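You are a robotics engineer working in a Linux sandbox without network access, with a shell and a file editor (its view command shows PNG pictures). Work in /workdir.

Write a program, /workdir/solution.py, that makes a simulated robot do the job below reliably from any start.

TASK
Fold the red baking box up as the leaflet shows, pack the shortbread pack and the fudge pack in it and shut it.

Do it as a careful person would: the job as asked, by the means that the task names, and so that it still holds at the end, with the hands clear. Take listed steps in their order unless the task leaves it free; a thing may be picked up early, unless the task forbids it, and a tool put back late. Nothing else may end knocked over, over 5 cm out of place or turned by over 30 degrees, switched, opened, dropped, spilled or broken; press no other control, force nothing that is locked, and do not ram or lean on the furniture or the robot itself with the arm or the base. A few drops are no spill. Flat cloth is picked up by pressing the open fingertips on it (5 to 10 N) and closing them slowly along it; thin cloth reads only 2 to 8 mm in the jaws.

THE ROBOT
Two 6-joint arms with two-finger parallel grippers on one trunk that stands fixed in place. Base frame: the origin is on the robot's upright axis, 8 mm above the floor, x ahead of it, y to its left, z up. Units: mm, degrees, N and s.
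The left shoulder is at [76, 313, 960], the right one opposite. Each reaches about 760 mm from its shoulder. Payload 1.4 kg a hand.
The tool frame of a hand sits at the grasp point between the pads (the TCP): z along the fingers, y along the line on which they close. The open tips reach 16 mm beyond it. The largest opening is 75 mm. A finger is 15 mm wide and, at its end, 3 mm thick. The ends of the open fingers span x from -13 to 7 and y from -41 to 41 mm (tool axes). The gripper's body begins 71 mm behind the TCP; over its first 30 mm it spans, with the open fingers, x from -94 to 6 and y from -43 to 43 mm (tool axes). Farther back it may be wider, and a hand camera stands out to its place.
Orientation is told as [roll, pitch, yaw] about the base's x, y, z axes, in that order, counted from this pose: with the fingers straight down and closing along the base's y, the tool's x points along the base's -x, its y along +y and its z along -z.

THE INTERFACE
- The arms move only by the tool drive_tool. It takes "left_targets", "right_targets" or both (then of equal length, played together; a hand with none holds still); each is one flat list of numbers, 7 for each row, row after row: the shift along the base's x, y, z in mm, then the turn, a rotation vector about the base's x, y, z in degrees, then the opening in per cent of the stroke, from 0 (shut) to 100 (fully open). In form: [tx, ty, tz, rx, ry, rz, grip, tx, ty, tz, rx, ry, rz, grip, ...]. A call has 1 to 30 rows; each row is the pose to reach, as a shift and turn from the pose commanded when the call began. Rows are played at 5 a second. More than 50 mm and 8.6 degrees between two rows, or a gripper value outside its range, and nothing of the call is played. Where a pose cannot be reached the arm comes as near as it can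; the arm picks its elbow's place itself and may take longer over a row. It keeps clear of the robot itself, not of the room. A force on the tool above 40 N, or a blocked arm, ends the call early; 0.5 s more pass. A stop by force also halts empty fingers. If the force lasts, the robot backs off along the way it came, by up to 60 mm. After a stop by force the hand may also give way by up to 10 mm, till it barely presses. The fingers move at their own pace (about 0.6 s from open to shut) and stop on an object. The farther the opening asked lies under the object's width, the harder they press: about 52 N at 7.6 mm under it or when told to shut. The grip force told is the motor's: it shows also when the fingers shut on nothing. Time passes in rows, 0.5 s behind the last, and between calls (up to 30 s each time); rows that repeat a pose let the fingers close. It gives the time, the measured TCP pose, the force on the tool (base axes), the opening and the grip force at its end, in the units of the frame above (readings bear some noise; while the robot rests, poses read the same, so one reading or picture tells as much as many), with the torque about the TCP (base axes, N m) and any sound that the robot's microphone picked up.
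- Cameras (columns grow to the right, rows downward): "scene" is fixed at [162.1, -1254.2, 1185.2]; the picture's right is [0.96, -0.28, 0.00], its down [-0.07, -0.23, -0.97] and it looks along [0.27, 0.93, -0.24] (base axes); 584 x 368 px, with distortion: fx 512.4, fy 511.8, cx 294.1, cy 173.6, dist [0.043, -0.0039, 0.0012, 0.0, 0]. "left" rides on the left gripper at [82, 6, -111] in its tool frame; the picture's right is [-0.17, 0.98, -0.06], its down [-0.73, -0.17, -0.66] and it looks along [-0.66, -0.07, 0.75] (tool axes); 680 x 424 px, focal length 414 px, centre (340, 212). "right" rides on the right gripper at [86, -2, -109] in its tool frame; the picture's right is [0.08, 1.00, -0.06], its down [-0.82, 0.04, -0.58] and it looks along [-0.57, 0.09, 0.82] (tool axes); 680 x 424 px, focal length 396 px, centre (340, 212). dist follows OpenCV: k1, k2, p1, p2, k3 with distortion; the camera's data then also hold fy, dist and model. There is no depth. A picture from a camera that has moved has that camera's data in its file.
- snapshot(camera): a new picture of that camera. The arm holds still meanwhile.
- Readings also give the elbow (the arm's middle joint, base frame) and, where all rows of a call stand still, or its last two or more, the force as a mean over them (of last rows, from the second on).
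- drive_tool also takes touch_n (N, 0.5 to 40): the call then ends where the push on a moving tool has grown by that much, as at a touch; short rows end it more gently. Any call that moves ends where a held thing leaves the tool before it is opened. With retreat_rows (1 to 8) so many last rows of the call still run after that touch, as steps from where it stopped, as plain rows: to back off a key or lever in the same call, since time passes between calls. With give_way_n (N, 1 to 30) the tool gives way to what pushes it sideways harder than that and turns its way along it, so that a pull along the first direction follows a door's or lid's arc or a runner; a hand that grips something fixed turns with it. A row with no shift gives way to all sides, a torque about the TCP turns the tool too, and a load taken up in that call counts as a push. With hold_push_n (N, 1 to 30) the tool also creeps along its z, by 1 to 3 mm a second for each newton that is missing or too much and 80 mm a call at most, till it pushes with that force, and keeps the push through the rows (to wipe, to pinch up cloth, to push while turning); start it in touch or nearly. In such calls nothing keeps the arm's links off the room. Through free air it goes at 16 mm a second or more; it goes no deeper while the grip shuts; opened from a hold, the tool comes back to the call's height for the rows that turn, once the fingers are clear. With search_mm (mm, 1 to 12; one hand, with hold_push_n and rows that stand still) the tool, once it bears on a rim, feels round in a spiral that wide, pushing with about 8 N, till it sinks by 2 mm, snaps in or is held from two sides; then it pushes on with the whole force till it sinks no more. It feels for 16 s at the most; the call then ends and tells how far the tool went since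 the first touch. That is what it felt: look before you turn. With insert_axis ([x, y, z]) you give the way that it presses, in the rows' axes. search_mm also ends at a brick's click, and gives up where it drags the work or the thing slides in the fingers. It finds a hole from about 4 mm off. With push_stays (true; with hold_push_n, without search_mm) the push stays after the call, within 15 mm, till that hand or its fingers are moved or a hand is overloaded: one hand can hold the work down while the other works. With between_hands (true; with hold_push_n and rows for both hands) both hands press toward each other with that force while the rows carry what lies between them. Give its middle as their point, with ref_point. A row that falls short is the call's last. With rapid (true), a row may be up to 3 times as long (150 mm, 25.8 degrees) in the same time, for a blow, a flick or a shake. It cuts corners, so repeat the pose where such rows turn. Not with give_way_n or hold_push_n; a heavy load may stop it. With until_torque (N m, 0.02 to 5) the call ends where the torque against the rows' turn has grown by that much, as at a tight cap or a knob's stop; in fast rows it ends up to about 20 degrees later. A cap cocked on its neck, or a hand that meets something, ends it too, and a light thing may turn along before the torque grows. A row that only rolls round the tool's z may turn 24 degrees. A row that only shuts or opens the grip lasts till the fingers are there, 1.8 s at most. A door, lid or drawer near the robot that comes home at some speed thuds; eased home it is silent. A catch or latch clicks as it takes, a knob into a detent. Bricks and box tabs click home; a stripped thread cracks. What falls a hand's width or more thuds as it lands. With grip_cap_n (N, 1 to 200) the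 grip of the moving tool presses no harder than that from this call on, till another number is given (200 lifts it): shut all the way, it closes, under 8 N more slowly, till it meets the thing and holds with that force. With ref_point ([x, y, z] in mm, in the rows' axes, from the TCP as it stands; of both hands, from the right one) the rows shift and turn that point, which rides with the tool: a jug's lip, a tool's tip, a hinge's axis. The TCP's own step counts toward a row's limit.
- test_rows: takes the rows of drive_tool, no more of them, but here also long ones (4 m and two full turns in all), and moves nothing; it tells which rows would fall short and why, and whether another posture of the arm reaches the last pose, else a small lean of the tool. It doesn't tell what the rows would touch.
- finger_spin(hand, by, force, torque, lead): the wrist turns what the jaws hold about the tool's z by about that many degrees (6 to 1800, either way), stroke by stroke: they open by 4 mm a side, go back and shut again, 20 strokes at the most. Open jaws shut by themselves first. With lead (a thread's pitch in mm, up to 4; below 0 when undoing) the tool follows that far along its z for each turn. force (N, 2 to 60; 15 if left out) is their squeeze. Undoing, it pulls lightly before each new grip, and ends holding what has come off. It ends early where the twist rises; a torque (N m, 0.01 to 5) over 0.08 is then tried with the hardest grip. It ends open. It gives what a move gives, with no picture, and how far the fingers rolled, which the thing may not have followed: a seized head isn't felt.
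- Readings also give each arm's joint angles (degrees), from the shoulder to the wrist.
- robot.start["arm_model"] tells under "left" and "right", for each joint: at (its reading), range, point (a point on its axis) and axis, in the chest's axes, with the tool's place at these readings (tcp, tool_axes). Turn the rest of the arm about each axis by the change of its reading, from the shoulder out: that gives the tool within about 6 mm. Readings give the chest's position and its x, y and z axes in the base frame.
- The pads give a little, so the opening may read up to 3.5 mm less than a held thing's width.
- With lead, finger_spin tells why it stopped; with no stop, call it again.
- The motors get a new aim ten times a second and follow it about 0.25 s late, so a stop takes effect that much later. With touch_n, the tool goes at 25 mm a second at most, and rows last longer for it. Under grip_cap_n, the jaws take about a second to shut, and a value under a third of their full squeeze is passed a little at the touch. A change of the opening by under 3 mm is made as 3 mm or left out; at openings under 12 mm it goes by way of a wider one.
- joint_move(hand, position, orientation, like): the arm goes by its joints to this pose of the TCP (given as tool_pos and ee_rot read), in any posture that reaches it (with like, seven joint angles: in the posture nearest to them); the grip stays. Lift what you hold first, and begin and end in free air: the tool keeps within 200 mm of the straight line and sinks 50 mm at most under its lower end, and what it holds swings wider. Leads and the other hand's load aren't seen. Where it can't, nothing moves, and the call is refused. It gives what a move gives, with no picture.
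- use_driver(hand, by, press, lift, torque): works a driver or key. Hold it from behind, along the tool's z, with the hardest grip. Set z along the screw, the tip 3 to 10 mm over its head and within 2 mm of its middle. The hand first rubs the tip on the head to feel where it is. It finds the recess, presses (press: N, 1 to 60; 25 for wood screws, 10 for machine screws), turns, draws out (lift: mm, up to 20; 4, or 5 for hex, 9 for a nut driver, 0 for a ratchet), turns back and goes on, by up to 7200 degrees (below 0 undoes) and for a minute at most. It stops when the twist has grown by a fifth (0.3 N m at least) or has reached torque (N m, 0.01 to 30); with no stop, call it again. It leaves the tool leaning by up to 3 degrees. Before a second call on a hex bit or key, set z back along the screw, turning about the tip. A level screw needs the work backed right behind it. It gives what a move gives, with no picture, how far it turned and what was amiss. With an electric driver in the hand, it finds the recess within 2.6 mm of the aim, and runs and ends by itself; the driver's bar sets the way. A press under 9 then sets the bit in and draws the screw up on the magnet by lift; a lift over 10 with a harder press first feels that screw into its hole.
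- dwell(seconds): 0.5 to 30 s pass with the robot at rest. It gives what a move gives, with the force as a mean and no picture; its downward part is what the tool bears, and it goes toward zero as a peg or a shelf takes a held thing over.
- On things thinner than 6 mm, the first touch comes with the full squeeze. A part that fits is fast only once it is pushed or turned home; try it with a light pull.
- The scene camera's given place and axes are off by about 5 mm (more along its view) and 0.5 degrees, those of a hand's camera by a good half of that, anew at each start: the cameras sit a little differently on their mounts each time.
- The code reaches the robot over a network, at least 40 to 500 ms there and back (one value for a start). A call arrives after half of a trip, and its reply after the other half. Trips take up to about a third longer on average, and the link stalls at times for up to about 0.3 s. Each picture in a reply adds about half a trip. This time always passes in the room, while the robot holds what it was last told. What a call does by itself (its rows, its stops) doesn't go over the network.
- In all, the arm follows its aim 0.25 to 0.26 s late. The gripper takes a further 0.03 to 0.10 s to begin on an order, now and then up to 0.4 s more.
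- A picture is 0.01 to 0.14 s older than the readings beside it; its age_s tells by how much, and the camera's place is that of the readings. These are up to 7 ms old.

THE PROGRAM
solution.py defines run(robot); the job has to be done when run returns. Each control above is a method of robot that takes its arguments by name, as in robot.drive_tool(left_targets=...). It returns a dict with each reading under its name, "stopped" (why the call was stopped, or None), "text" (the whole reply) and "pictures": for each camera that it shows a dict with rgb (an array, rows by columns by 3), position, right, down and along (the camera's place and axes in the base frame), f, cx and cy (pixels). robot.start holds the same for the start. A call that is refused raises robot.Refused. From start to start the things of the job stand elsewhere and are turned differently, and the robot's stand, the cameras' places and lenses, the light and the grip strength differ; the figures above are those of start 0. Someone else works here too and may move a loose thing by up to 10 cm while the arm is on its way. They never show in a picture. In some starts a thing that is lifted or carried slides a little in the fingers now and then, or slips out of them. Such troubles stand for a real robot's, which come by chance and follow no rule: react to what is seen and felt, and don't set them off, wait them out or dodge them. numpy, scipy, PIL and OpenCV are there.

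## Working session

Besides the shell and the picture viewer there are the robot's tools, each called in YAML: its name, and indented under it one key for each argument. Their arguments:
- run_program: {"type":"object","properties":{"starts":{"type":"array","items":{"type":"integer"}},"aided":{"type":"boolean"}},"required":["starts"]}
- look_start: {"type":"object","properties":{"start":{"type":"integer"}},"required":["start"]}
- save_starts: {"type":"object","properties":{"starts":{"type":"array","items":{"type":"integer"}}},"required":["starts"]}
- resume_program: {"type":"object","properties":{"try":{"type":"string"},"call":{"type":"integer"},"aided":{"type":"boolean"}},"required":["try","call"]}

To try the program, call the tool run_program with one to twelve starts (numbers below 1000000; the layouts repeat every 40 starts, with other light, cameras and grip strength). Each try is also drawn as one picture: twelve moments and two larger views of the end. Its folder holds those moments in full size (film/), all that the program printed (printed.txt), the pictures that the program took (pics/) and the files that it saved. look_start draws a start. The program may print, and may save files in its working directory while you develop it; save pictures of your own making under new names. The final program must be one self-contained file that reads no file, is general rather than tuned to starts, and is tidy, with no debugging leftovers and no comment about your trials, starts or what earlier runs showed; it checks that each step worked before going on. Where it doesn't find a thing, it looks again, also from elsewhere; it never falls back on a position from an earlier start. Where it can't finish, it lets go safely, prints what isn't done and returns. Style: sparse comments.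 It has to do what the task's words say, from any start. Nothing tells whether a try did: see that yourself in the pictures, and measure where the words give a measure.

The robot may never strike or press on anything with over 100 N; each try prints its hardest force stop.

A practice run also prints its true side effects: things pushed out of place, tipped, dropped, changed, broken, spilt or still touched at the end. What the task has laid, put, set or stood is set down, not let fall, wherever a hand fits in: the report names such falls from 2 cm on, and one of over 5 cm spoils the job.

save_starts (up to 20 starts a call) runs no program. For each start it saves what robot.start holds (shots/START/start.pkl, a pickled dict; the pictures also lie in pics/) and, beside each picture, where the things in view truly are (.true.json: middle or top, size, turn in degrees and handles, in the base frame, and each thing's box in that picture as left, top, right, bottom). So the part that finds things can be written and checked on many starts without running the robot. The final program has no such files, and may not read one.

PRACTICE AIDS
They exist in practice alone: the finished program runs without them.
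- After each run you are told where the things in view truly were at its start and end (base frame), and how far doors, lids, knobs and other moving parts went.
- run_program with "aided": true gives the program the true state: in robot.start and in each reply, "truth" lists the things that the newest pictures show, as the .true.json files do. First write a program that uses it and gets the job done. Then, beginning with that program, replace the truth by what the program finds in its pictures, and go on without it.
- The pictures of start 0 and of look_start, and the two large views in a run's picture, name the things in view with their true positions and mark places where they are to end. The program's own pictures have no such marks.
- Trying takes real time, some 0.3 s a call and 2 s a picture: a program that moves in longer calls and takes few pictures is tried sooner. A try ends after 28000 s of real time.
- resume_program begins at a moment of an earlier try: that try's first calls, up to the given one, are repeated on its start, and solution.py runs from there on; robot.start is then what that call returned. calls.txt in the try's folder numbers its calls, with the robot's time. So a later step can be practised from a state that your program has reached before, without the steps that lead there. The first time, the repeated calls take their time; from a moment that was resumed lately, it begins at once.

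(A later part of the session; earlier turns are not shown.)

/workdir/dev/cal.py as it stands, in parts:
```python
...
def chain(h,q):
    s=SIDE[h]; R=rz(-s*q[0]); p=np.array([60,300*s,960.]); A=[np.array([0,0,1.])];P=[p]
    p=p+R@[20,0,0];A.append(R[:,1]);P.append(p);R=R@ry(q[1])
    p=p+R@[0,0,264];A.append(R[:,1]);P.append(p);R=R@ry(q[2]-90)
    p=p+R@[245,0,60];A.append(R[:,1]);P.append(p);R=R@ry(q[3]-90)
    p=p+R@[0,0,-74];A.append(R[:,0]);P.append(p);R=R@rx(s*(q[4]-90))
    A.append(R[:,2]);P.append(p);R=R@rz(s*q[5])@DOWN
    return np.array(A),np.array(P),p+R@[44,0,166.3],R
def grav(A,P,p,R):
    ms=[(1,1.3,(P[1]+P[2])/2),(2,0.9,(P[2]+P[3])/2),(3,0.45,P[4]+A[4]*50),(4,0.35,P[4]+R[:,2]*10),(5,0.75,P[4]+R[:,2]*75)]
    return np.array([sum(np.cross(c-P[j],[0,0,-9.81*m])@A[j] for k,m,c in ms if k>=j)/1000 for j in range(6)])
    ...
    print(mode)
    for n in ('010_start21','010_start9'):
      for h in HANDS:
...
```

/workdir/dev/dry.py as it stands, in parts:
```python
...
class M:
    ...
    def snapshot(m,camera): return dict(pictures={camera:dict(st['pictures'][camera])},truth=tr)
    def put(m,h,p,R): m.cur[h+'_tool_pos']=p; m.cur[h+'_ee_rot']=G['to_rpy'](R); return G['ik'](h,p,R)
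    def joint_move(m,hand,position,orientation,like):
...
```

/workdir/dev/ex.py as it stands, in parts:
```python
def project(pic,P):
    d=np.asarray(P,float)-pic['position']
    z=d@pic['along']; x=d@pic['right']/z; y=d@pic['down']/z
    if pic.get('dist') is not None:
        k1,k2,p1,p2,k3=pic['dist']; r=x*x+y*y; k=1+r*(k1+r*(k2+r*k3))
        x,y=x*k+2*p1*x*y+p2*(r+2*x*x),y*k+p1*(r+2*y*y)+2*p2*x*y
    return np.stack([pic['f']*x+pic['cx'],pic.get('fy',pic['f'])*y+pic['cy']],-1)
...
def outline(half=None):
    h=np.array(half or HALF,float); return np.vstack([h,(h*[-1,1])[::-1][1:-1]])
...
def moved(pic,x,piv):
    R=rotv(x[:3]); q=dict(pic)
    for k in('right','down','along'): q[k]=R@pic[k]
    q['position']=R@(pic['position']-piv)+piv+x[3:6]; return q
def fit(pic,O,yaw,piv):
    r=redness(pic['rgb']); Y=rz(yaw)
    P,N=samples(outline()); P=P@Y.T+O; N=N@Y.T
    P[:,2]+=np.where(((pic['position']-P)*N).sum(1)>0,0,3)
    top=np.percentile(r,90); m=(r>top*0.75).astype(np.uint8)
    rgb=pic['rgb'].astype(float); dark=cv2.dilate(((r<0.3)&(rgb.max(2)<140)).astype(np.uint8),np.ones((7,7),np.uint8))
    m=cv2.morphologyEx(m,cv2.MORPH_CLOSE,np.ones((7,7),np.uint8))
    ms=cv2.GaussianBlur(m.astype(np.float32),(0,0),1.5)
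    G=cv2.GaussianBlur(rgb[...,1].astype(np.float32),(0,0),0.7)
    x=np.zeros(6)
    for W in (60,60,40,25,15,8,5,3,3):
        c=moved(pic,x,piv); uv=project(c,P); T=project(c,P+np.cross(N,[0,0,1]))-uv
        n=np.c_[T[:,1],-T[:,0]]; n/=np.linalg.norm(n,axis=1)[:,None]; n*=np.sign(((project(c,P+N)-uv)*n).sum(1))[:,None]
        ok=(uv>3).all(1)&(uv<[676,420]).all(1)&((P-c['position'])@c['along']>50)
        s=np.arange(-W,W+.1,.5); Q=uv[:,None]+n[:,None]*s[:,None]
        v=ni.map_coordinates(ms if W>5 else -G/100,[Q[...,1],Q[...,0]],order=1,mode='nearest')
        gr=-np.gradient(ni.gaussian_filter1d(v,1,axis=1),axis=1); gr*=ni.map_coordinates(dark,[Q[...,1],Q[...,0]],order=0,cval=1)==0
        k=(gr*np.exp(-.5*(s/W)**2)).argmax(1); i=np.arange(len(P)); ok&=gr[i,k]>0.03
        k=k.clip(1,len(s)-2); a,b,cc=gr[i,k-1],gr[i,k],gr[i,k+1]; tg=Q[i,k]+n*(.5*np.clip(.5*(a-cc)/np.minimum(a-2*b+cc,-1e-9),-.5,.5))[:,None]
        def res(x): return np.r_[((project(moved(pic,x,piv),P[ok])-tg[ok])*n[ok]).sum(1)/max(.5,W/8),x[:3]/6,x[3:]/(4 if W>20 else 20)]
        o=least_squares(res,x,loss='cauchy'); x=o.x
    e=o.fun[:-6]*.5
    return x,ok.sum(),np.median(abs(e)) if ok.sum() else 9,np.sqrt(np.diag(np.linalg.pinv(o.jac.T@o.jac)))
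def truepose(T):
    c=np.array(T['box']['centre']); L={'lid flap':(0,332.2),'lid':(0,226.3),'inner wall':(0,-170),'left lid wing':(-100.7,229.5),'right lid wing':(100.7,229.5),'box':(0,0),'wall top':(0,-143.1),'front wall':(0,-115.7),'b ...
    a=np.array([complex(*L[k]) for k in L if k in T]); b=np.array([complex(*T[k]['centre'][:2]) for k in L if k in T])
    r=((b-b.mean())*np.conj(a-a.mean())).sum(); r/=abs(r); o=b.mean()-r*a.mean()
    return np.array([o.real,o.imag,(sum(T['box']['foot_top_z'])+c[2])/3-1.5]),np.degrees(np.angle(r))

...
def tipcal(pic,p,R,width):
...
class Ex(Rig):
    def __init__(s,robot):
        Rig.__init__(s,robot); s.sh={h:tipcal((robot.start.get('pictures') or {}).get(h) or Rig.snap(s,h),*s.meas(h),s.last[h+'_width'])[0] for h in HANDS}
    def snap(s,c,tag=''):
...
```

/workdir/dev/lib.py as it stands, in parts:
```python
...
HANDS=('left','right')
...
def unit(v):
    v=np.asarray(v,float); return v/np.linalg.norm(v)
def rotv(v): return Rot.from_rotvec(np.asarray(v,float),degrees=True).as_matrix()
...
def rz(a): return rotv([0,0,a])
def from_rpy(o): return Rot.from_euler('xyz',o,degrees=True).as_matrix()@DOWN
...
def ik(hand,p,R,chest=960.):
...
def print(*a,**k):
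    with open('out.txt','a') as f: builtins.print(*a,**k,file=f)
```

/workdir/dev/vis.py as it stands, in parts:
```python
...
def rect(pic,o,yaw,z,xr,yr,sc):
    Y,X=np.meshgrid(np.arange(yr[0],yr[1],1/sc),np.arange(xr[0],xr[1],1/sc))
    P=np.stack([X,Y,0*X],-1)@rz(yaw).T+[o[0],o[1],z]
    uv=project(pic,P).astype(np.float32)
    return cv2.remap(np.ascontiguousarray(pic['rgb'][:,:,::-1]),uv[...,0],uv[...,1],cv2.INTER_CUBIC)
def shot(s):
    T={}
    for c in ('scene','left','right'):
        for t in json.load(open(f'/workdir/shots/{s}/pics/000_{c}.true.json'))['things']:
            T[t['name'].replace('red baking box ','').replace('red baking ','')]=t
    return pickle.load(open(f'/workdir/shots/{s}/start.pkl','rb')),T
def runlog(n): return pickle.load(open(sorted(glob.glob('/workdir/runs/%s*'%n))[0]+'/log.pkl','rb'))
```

```bash
cd /workdir/dev; cat > cal2.py <<'EOF'
from vis import *
from cal import chain,grav
src=open('ex.py').read().replace("def fit(pic,O,yaw,piv):","def fit(pic,O,yaw,piv,x0):").replace("    x=np.zeros(6)\n    for W in (60,60,40,25,15,8,5,3,3)","    x=x0\n    for W in (15,8,5,3,3,2)").replace("x[:3]/6,x[3:]/(4 if W>20 else 20)","(x-x0)[:3]/3,(x-x0)[3:]/15"); exec(src)
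D=pickle.load(open('cal.pkl','rb')); out=[]
for n in ('010_start21','010_start9'):
    L=[l for l in runlog(n) if l['cam']!='scene']; st,T=shot(int(n[9:]))
    for l in runlog(n): T.update(l['truth'])
    O,yaw=truepose(T)
    sh={h:tipcal(st['pictures'][h],np.array(st[h+'_tool_pos']),from_rpy(st[h+'_ee_rot']),75)[0] for h in HANDS}
    for l in L:
        h=l['cam']; d=[d for d in D if d[0]==n and d[1]==h and d[6]['clock']==l['read']['clock']]
        if not d: continue
        p=np.array(l['read'][h+'_tool_pos']); R=from_rpy(l['read'][h+'_ee_rot']); pic=dict(l['pic']); pic['position']=np.array(pic['position'])-R@sh[h]
        x,k,e,sd=fit(pic,O,yaw,p,d[0][2]+np.r_[0,0,0,R@sh[h]])
        out.append((n,h,x,sd,k,e,l['read']))
pickle.dump(out,open('cal2.pkl','wb'))
print(np.array([o[5]*100 for o in out]).astype(int)); print(np.array([o[3][3:].max() for o in out]))
EOF
python3 cal2.py; cat > cal3.py <<'EOF'
from vis import *
from cal import chain,grav
D=pickle.load(open('cal2.pkl','rb'))
def cols(h,rd):
    q=np.delete(rd[h+'_joint angles'],2); A,P,p,R=chain(h,q); t=grav(A,P,p,R)
    Jj=np.vstack([A.T,np.radians(np.cross(A,p-P)).T]); c=R@[84,0,-110]; I=np.eye(3)
    rot=lambda M,o: np.vstack([M,np.radians(np.cross(M.T,p-o)).T]); tr=lambda M:np.vstack([0*M,M])
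    links=np.array([unit(P[2]-P[1]),unit(P[3]-P[2]),unit(P[4]-P[3])]).T
    return dict(off=Jj*3,mrot=rot(R,p+c)*.3,mtr=tr(R)*1.5,sag=Jj*t*[0,.2,.2,1,1,0],lash=Jj*np.tanh(t/.1)*[0,0,0,.5,.5,0],
      base=np.hstack([rot(I,P[0])*.4,tr(I)*2]),len=tr(links)*2,twist=np.hstack([rot(links[:,[i]],P[i+1]) for i in range(3)])*.5,
      gain=Jj*np.radians(q-[0,30,90,50,90,0])*1.,sin1=np.hstack([Jj*np.sin(np.radians(q)),Jj*np.cos(np.radians(q))])*1,sin2=np.hstack([Jj*np.sin(2*np.radians(q)),Jj*np.cos(2*np.radians(q))])*.5)
G={}
for n,h,x,sd,k,e,rd in D:
    if e<.3 and k>50 and sd[3:].max()<1.5: G.setdefault((n,h),[]).append((cols(h,rd),x,sd))
def ev(mode,show=0):
    best=-1e9
    for s in(.3,.5,.8,1.2,1.8,2.5):
        ll=0
        for key,g in G.items():
            J=np.vstack([np.hstack([c[m] for m in mode]) for c,_,_ in g]); y=np.hstack([x for _,x,_ in g]); v=np.hstack([sd**2+np.array([.2,.2,.2,1,1,1])**2*s*s for _,_,sd in g])
            K=J@J.T+np.diag(v); a=np.linalg.solve(K,y); ll+=-.5*y@a-.5*np.linalg.slogdet(K)[1]
            if show==s: print(key,len(g),np.sqrt(((a*v).reshape(-1,6)**2).mean(0)),J.T@a)
        if ll>best: best,bs=ll,s
    return best,bs
mode=['off','mrot']; print(ev(mode))
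for i in range(4):
    r=sorted(((ev(mode+[m]),m) for m in next(iter(G.values()))[0][0] if m not in mode),reverse=True); print([(m,int(a[0]),a[1]) for a,m in r]); mode.append(r[0][1])
ev(mode[:-1],r[0][0][1])
EOF
python3 cal3.py
```

```text
[27 16 35 12 29 24 21 20 12 18 45 39 26 16 12 24 18 23 17 10  8 18 22 26 13 14  9 17 34 25 26 34 24 22 21 14 34 18 37 31 17 48 17 15 19 24 29  7 20 26 20 15 28
 17 10 10]
[ 0.5  1.3  0.3  0.8  1.4  0.8  0.4  0.3  0.9  0.7  0.6  0.6  0.7  0.7  1.   2.4  0.6  0.8  2.2  0.4  0.9  0.8  1.1  0.4  0.7  3.8  0.9  0.3  1.5  0.5  2.9
  1.5  1.6  0.4  0.6  0.4  0.5  0.4  0.7 14.2  1.3  0.5  0.5  0.8  0.5  0.5  0.5  0.5  0.5  0.4  1.   0.9  2.3  0.5  0.9  0.3]
(np.float64(-424.57994360969496), 2.5)
[('base', -360, 2.5), ('sin2', -396, 2.5), ('sin1', -400, 2.5), ('gain', -407, 2.5), ('sag', -413, 2.5), ('len', -413, 2.5), ('mtr', -413, 2.5), ('twist', -415, 2.5), ('lash', -422, 2.5)]
[('mtr', -354, 2.5), ('sin2', -357, 2.5), ('len', -358, 2.5), ('twist', -359, 2.5), ('sin1', -360, 2.5), ('lash', -360, 2.5), ('sag', -361, 2.5), ('gain', -364, 2.5)]
[('sin2', -352, 2.5), ('len', -352, 2.5), ('twist', -353, 2.5), ('sag', -355, 2.5), ('sin1', -355, 2.5), ('lash', -356, 2.5), ('gain', -359, 2.5)]
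[('len', -351, 2.5), ('twist', -351, 2.5), ('lash', -354, 2.5), ('sag', -355, 2.5), ('sin1', -358, 2.5), ('gain', -358, 2.5)]
('010_start21', 'left') 11 [0.5 1.5 0.3 4.8 2.6 2.4] [ 0.3  0.5 -0.3  0.7 -0.5 -0.6 -1.3 -1.1  0.3 -0.9 -1.5  0.   1.9  1.3 -1.4  1.  -0.6 -0.3  0.   0.4 -0.   0.3 -0.4 -0.6 -0.   0.7  0.1  0.6 -0.6  0.5]
('010_start21', 'right') 11 [0.4 0.5 0.3 2.8 2.2 1.9] [ 0.4  0.4 -0.3  0.5 -0.9  1.2 -2.7 -0.9  0.6 -0.5 -1.2  0.1  1.2  1.6  0.1 -0.5 -1.6  0.1 -0.5  0.1 -0.4  0.2  0.1 -0.2  0.7  0.3 -0.1  0.1  0.3 -0.7]
('010_start9', 'left') 6 [0.4 0.9 0.6 4.8 3.8 1.2] [ 0.6  1.1 -1.1  2.  -0.2  0.3 -2.4 -1.4  0.3 -0.8 -0.2  0.1  2.3  0.8 -0.5 -0.6 -0.8 -0.2  0.7 -0.1  0.2 -0.1 -0.9 -0.6 -1.2  1.1  0.5 -0.5 -0.7 -1. ]
('010_start9', 'right') 13 [0.7 0.7 0.3 2.1 2.6 2.3] [ 0.1 -0.5  0.8 -1.2 -0.3  0.  -1.4 -0.7  0.4 -1.1 -2.   0.  -3.   2.8 -0.2 -0.7 -0.9 -0.9  0.8  1.1  0.3 -0.2 -0.   0.5 -0.7 -0.   0.2 -0.   0.1 -0.9]
```

```bash
cd /workdir/dev; cat > t.py <<'EOF'
from vis import *
exec(open('ex.py').read())
D=pickle.load(open('cal2.pkl','rb')); D0=pickle.load(open('cal.pkl','rb'))
n='010_start21'; L=[l for l in runlog(n) if l['cam']!='scene']; st,T=shot(21)
for l in runlog(n): T.update(l['truth'])
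O,yaw=truepose(T); print(O,yaw,T['box'])
sh={h:tipcal(st['pictures'][h],np.array(st[h+'_tool_pos']),from_rpy(st[h+'_ee_rot']),75)[0] for h in HANDS}
ims=[]
for l,d,d0 in list(zip(L,D,D0))[:9]:
    h=l['cam']; p=np.array(l['read'][h+'_tool_pos']); R=from_rpy(l['read'][h+'_ee_rot']); pic=dict(l['pic']); pic['position']=np.array(pic['position'])-R@sh[h]
    print(h,d[2],d0[2],round(d[5],2),round(d0[5],2),pic.get('dist'),pic.get('age_s'))
    im=np.ascontiguousarray(pic['rgb'][:,:,::-1]); P=np.c_[outline(),np.full(len(outline()),3)]@rz(yaw).T+O
    cv2.polylines(im,[np.round(project(moved(pic,d[2],p),P)*16).astype(np.int32)],True,(255,255,0),1,cv2.LINE_AA,4); ims.append(cv2.resize(im,None,fx=.8,fy=.8,interpolation=cv2.INTER_AREA))
cv2.imwrite('a.png',np.vstack([np.hstack(ims[i:i+3]) for i in(0,3,6)]))
EOF
python3 t.py
```

```text
[397.1  25.  741.8] 11.451661430801538 {'name': 'red baking box', 'centre': [397.0, 25.0, 743.0], 'size': [173.0, 183.0, 3.0], 'yaw': 11.0, 'tilt': 0, 'foot_top_z': [742.0, 745.0]}
left [-2.9  2.2 -0.4  1.1  0.7 -4. ] [ -3.1   2.2  -0.4  -2.1   0.6 -10.1] 0.28 0.44 None 0.023
left [ 0.3  7.1 -1.6 15.6  3.1 -7.6] [  0.4   6.9  -1.6  12.1   3.7 -13.1] 0.16 0.08 None 0.042
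left [-1.3 -0.2 -0.1 -5.   6.3  1.6] [-1.6 -0.4  0.  -8.2  7.2 -4.3] 0.36 0.46 None 0.024
left [ 2.6  1.9 -0.9  2.  11.5 -6.3] [  2.6   1.8  -0.9   3.9  11.3 -12.7] 0.12 0.05 None 0.033
left [ 0.3  2.1 -0.6  1.2  8.6 -6.6] [  0.2   2.4  -0.6   2.8   9.9 -12.2] 0.29 0.36 None 0.025
left [ 0.9  2.  -0.5  1.8  9.7 -4. ] [  0.9   2.1  -0.5   2.6   9.8 -10.2] 0.25 0.13 None 0.031
left [ 0.8  0.7 -0.9 -2.3  4.6 -4.2] [  0.8   0.8  -0.9  -1.8   3.2 -10.5] 0.21 0.02 None 0.03
left [-0.1  1.1 -0.9 -1.8  8.3 -2.5] [-0.2  1.1 -1.  -1.6  7.6 -9.2] 0.21 0.06 None 0.029
left [ 1.   1.5 -0.8  2.2 10.5 -0.6] [ 0.9  1.6 -0.9  2.5  8.6 -6.6] 0.12 0.02 None 0.035
```

View /workdir/dev/a.png

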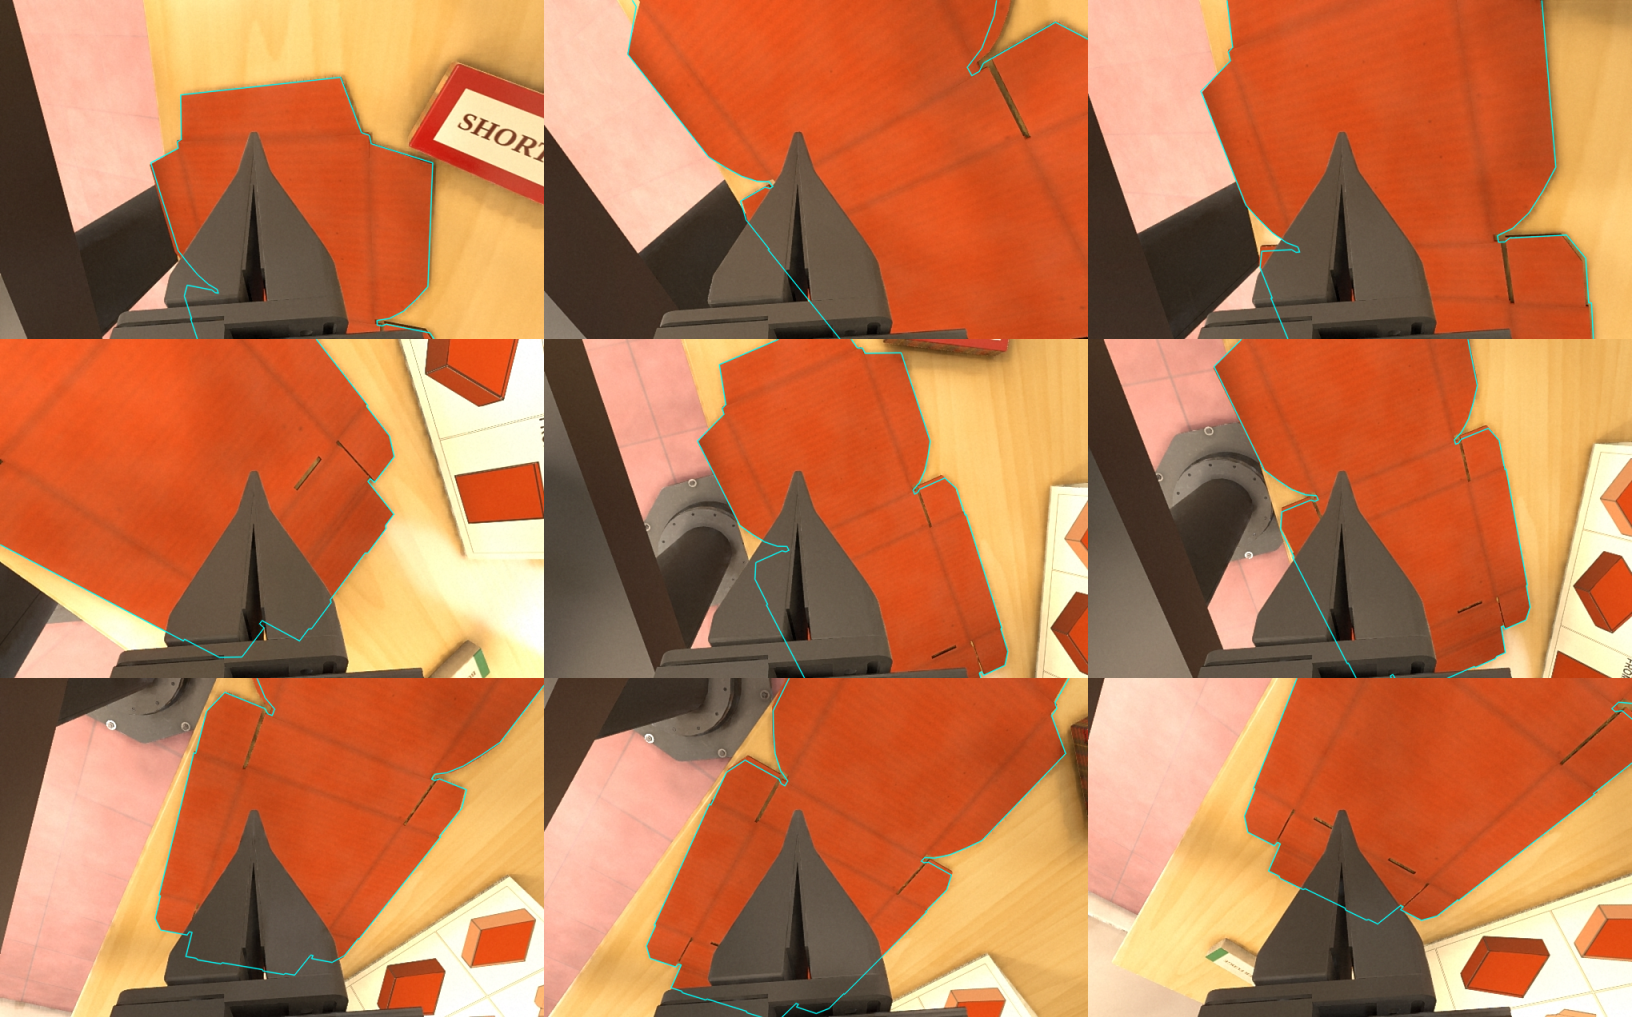

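```bash
cd /workdir/dev; cat > t.py <<'EOF'
from vis import *
from cal import chain,grav
D=pickle.load(open('cal2.pkl','rb'))
for key in (('010_start21','left'),('010_start9','right')):
  L=[l for l in runlog(key[0]) if l['cam']==key[1]]
  for n,h,x,sd,k,e,rd in D:
    if (n,h)!=key or sd[3:].max()>1.5: continue
    q=np.delete(rd[h+'_joint angles'],2); A,P,p,R=chain(h,q); t=grav(A,P,p,R)
    pr=np.array(rd[h+'_tool_pos']); Rr=from_rpy(rd[h+'_ee_rot'])
    qt=ik(h,pr+x[3:],rotv(x[:3])@Rr)[0]; q=ik(h,pr,Rr)[0]
    qc=ik(h,*[l for l in L if l['read']['clock']==rd['clock']][0]['cmd'][h])[0]
    print(np.round(q).astype(int),qt-q,''.join('+' if v>0 else '-' for v in qc-q),t[1:5],'%.1f'%np.linalg.norm(p-pr))
EOF
python3 t.py
```

```text
[  5  39  93  72 106 -77] [-1.1  1.5 -2.   1.7 -2.1 -2.7] -+-++- [ 8.9  3.9 -0.5 -0.1] 0.3
[ 35  37  96  66 102 -74] [-2.7  7.2 -9.5  7.4 -1.9 -5.5] --+--+ [ 8.8  4.  -0.3 -0.1] 0.4
[ 22  44  89  72 104 -68] [-1.  -2.4  3.2 -1.8 -0.6 -1.5] ++-+++ [ 9.4  3.8 -0.5 -0.1] 0.2
[ 60  41  85  47 125 -58] [-1.1  0.1  1.3  0.4 -0.5 -2.4] ----++ [10.2  5.   0.4 -0.3] 0.4
[ 41   7 110  74 119 -51] [-1.9 -0.   1.4 -1.1 -0.6 -3. ] --+--+ [ 5.7  4.7 -0.1 -0.3] 0.4
[ 45   8 111  68 113 -45] [-1.9  0.2  0.8 -0.1 -0.4 -2.6] +++--+ [ 5.9  4.8  0.  -0.2] 0.4
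[ 42  20  98  66  93 -10] [-0.1  0.2  1.1 -0.2  0.2 -1. ] -+-+-+ [ 7.7  4.9  0.1 -0. ] 0.3
[ 33  19 102  69  93  -9] [-1.2 -0.3  1.3 -0.2 -0.3 -2.2] --++-+ [ 7.2  4.6 -0.1 -0. ] 0.1
[41 37 72 73 81 -3] [-1.2  0.8 -0.7  2.  -0.1 -2.1] ++-+-+ [9.9 5.1 0.1 0.1] 0.4
[-18  37 105  65  66  17] [-0.8  2.7 -3.1  2.7 -1.9 -2.6] -++--+ [ 8.2  3.3 -0.6  0.2] 0.2
[-12  37  94  62  67  56] [-2.7 -0.9  2.2 -0.4 -3.6 -5.1] ++--++ [ 9.1  4.3 -0.1  0.2] 0.5
[25 30 94 60 79 57] [-1.3  3.4 -3.8  3.2 -0.5 -1.4] --++++ [8.8 4.7 0.1 0.1] 0.5
[24 53 63 79 66 71] [-0.9  1.5 -2.9  3.2 -0.5 -2.6] -++--+ [11.1  4.6 -0.2  0.2] 0.4
[12 23 99 67 54 87] [-1.7  4.4 -5.6  5.7 -1.5 -3.8] --+--+ [ 7.8  4.6 -0.   0.3] 0.2
[  62   52   66   61  108 -100] [ 1.3  2.3 -5.   2.5  1.  -0. ] -+-++- [11.4  5.   0.2  0.2] 0.3
[ 45  10 114  34 108 -89] [ 2.9 -0.6 -0.  -0.9  2.4  1.6] --+--+ [6.9 5.5 0.8 0.2] 0.3
[ 21 -13 138  38 108 -70] [ 3.7 -3.5  2.1 -1.2  2.7  2.9] --++-+ [3.5 5.3 0.7 0.2] 0.2
[ 41   8 136  20 118 -55] [ 3.2 -1.5  2.  -2.2  2.8  2.5] ++--++ [5.6 4.5 0.7 0.3] 0.2
[ 49  38  88  48 112 -33] [ 2.8  0.6 -0.3 -1.2  3.2  3.1] ++-+-+ [9.9 5.  0.4 0.2] 0.7
[ 38  39  95  55 113 -25] [ 1.3 -1.4  1.6 -2.7  0.7  1.1] +-+-++ [ 9.3  4.3 -0.   0.2] 0.4
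[41 33 87 60 85 17] [ 1.4 -2.   2.6 -3.6  1.8  1.5] +--+-+ [ 9.4  5.   0.2 -0.1] 0.5
[ 33  12 104  67  96  34] [ 2.9 -2.4  2.8 -3.9  2.   2.4] +-++++ [6.6 5.  0.1 0.1] 0.4
[ 22  33 105  34  58  58] [ 1.1 -3.2  6.5 -8.5  1.6  0.8] -++--+ [ 8.9  4.6  0.5 -0.3] 0.4
[ -3 -10 140  25  57  63] [ 0.8 -4.8  3.7 -3.4  1.5  0.3] --++-+ [ 3.9  5.3  0.9 -0.3] 0.2
[33 29 93 62 65 79] [ 2.9 -3.3  5.1 -6.7  3.8  2.9] +---++ [ 8.7  4.8  0.1 -0.2] 0.7
[13 51 54 77 55 92] [ 0.  -5.1  8.8 -7.4  0.9  0.3] ++++-+ [11.3  5.1  0.2 -0.3] 0.5
[ 29  57  50  77  91 104] [ 1.  -4.3  7.5 -6.4  1.3  0.8] -+-+++ [11.8  5.1  0.1  0. ] 0.3
```

```bash
cd /workdir/dev; cat > t.py <<'EOF'
from vis import *
exec(open('ex.py').read())
D=pickle.load(open('cal2.pkl','rb'))
ims=[]
for n in('010_start21','010_start9'):
  L=[l for l in runlog(n) if l['cam']!='scene']; st,T=shot(int(n[9:]))
  for l in runlog(n): T.update(l['truth'])
  O,yaw=truepose(T)
  sh={h:tipcal(st['pictures'][h],np.array(st[h+'_tool_pos']),from_rpy(st[h+'_ee_rot']),75)[0] for h in HANDS}
  A=[]
  for l,d in zip(L,[d for d in D if d[0]==n]):
    h=l['cam']; p=np.array(l['read'][h+'_tool_pos']); R=from_rpy(l['read'][h+'_ee_rot']); pic=dict(l['pic']); pic['position']=np.array(pic['position'])-R@sh[h]
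    im=rect(moved(pic,d[2],p),O,yaw,O[2]+3,(-150,150),(-210,370),2.8).astype(np.float32)
    bad=cv2.morphologyEx(((im[...,2]<1.3*im[...,1]+1)&(im.max(2)<150)).astype(np.uint8),cv2.MORPH_OPEN,np.ones((25,25),np.uint8)); im[cv2.dilate(bad,np.ones((25,25),np.uint8))>0]=np.nan
    if d[3][3:].max()<.9: A.append(im.astype(np.float16))
  ims.append(np.nan_to_num(np.stack([np.nanmedian(np.array([a[...,c] for a in A],np.float32),0) for c in range(3)],-1)).astype(np.uint8))
  P=outline(); cv2.polylines(ims[-1],[np.round((P[:,::-1]+[210,150])*2.8*16).astype(np.int32)],True,(255,255,0),1,cv2.LINE_AA,4)
  break
cv2.imwrite('a.png',np.vstack(ims))
EOF
python3 t.py 2>/dev/null
```

```text
(no output)
```

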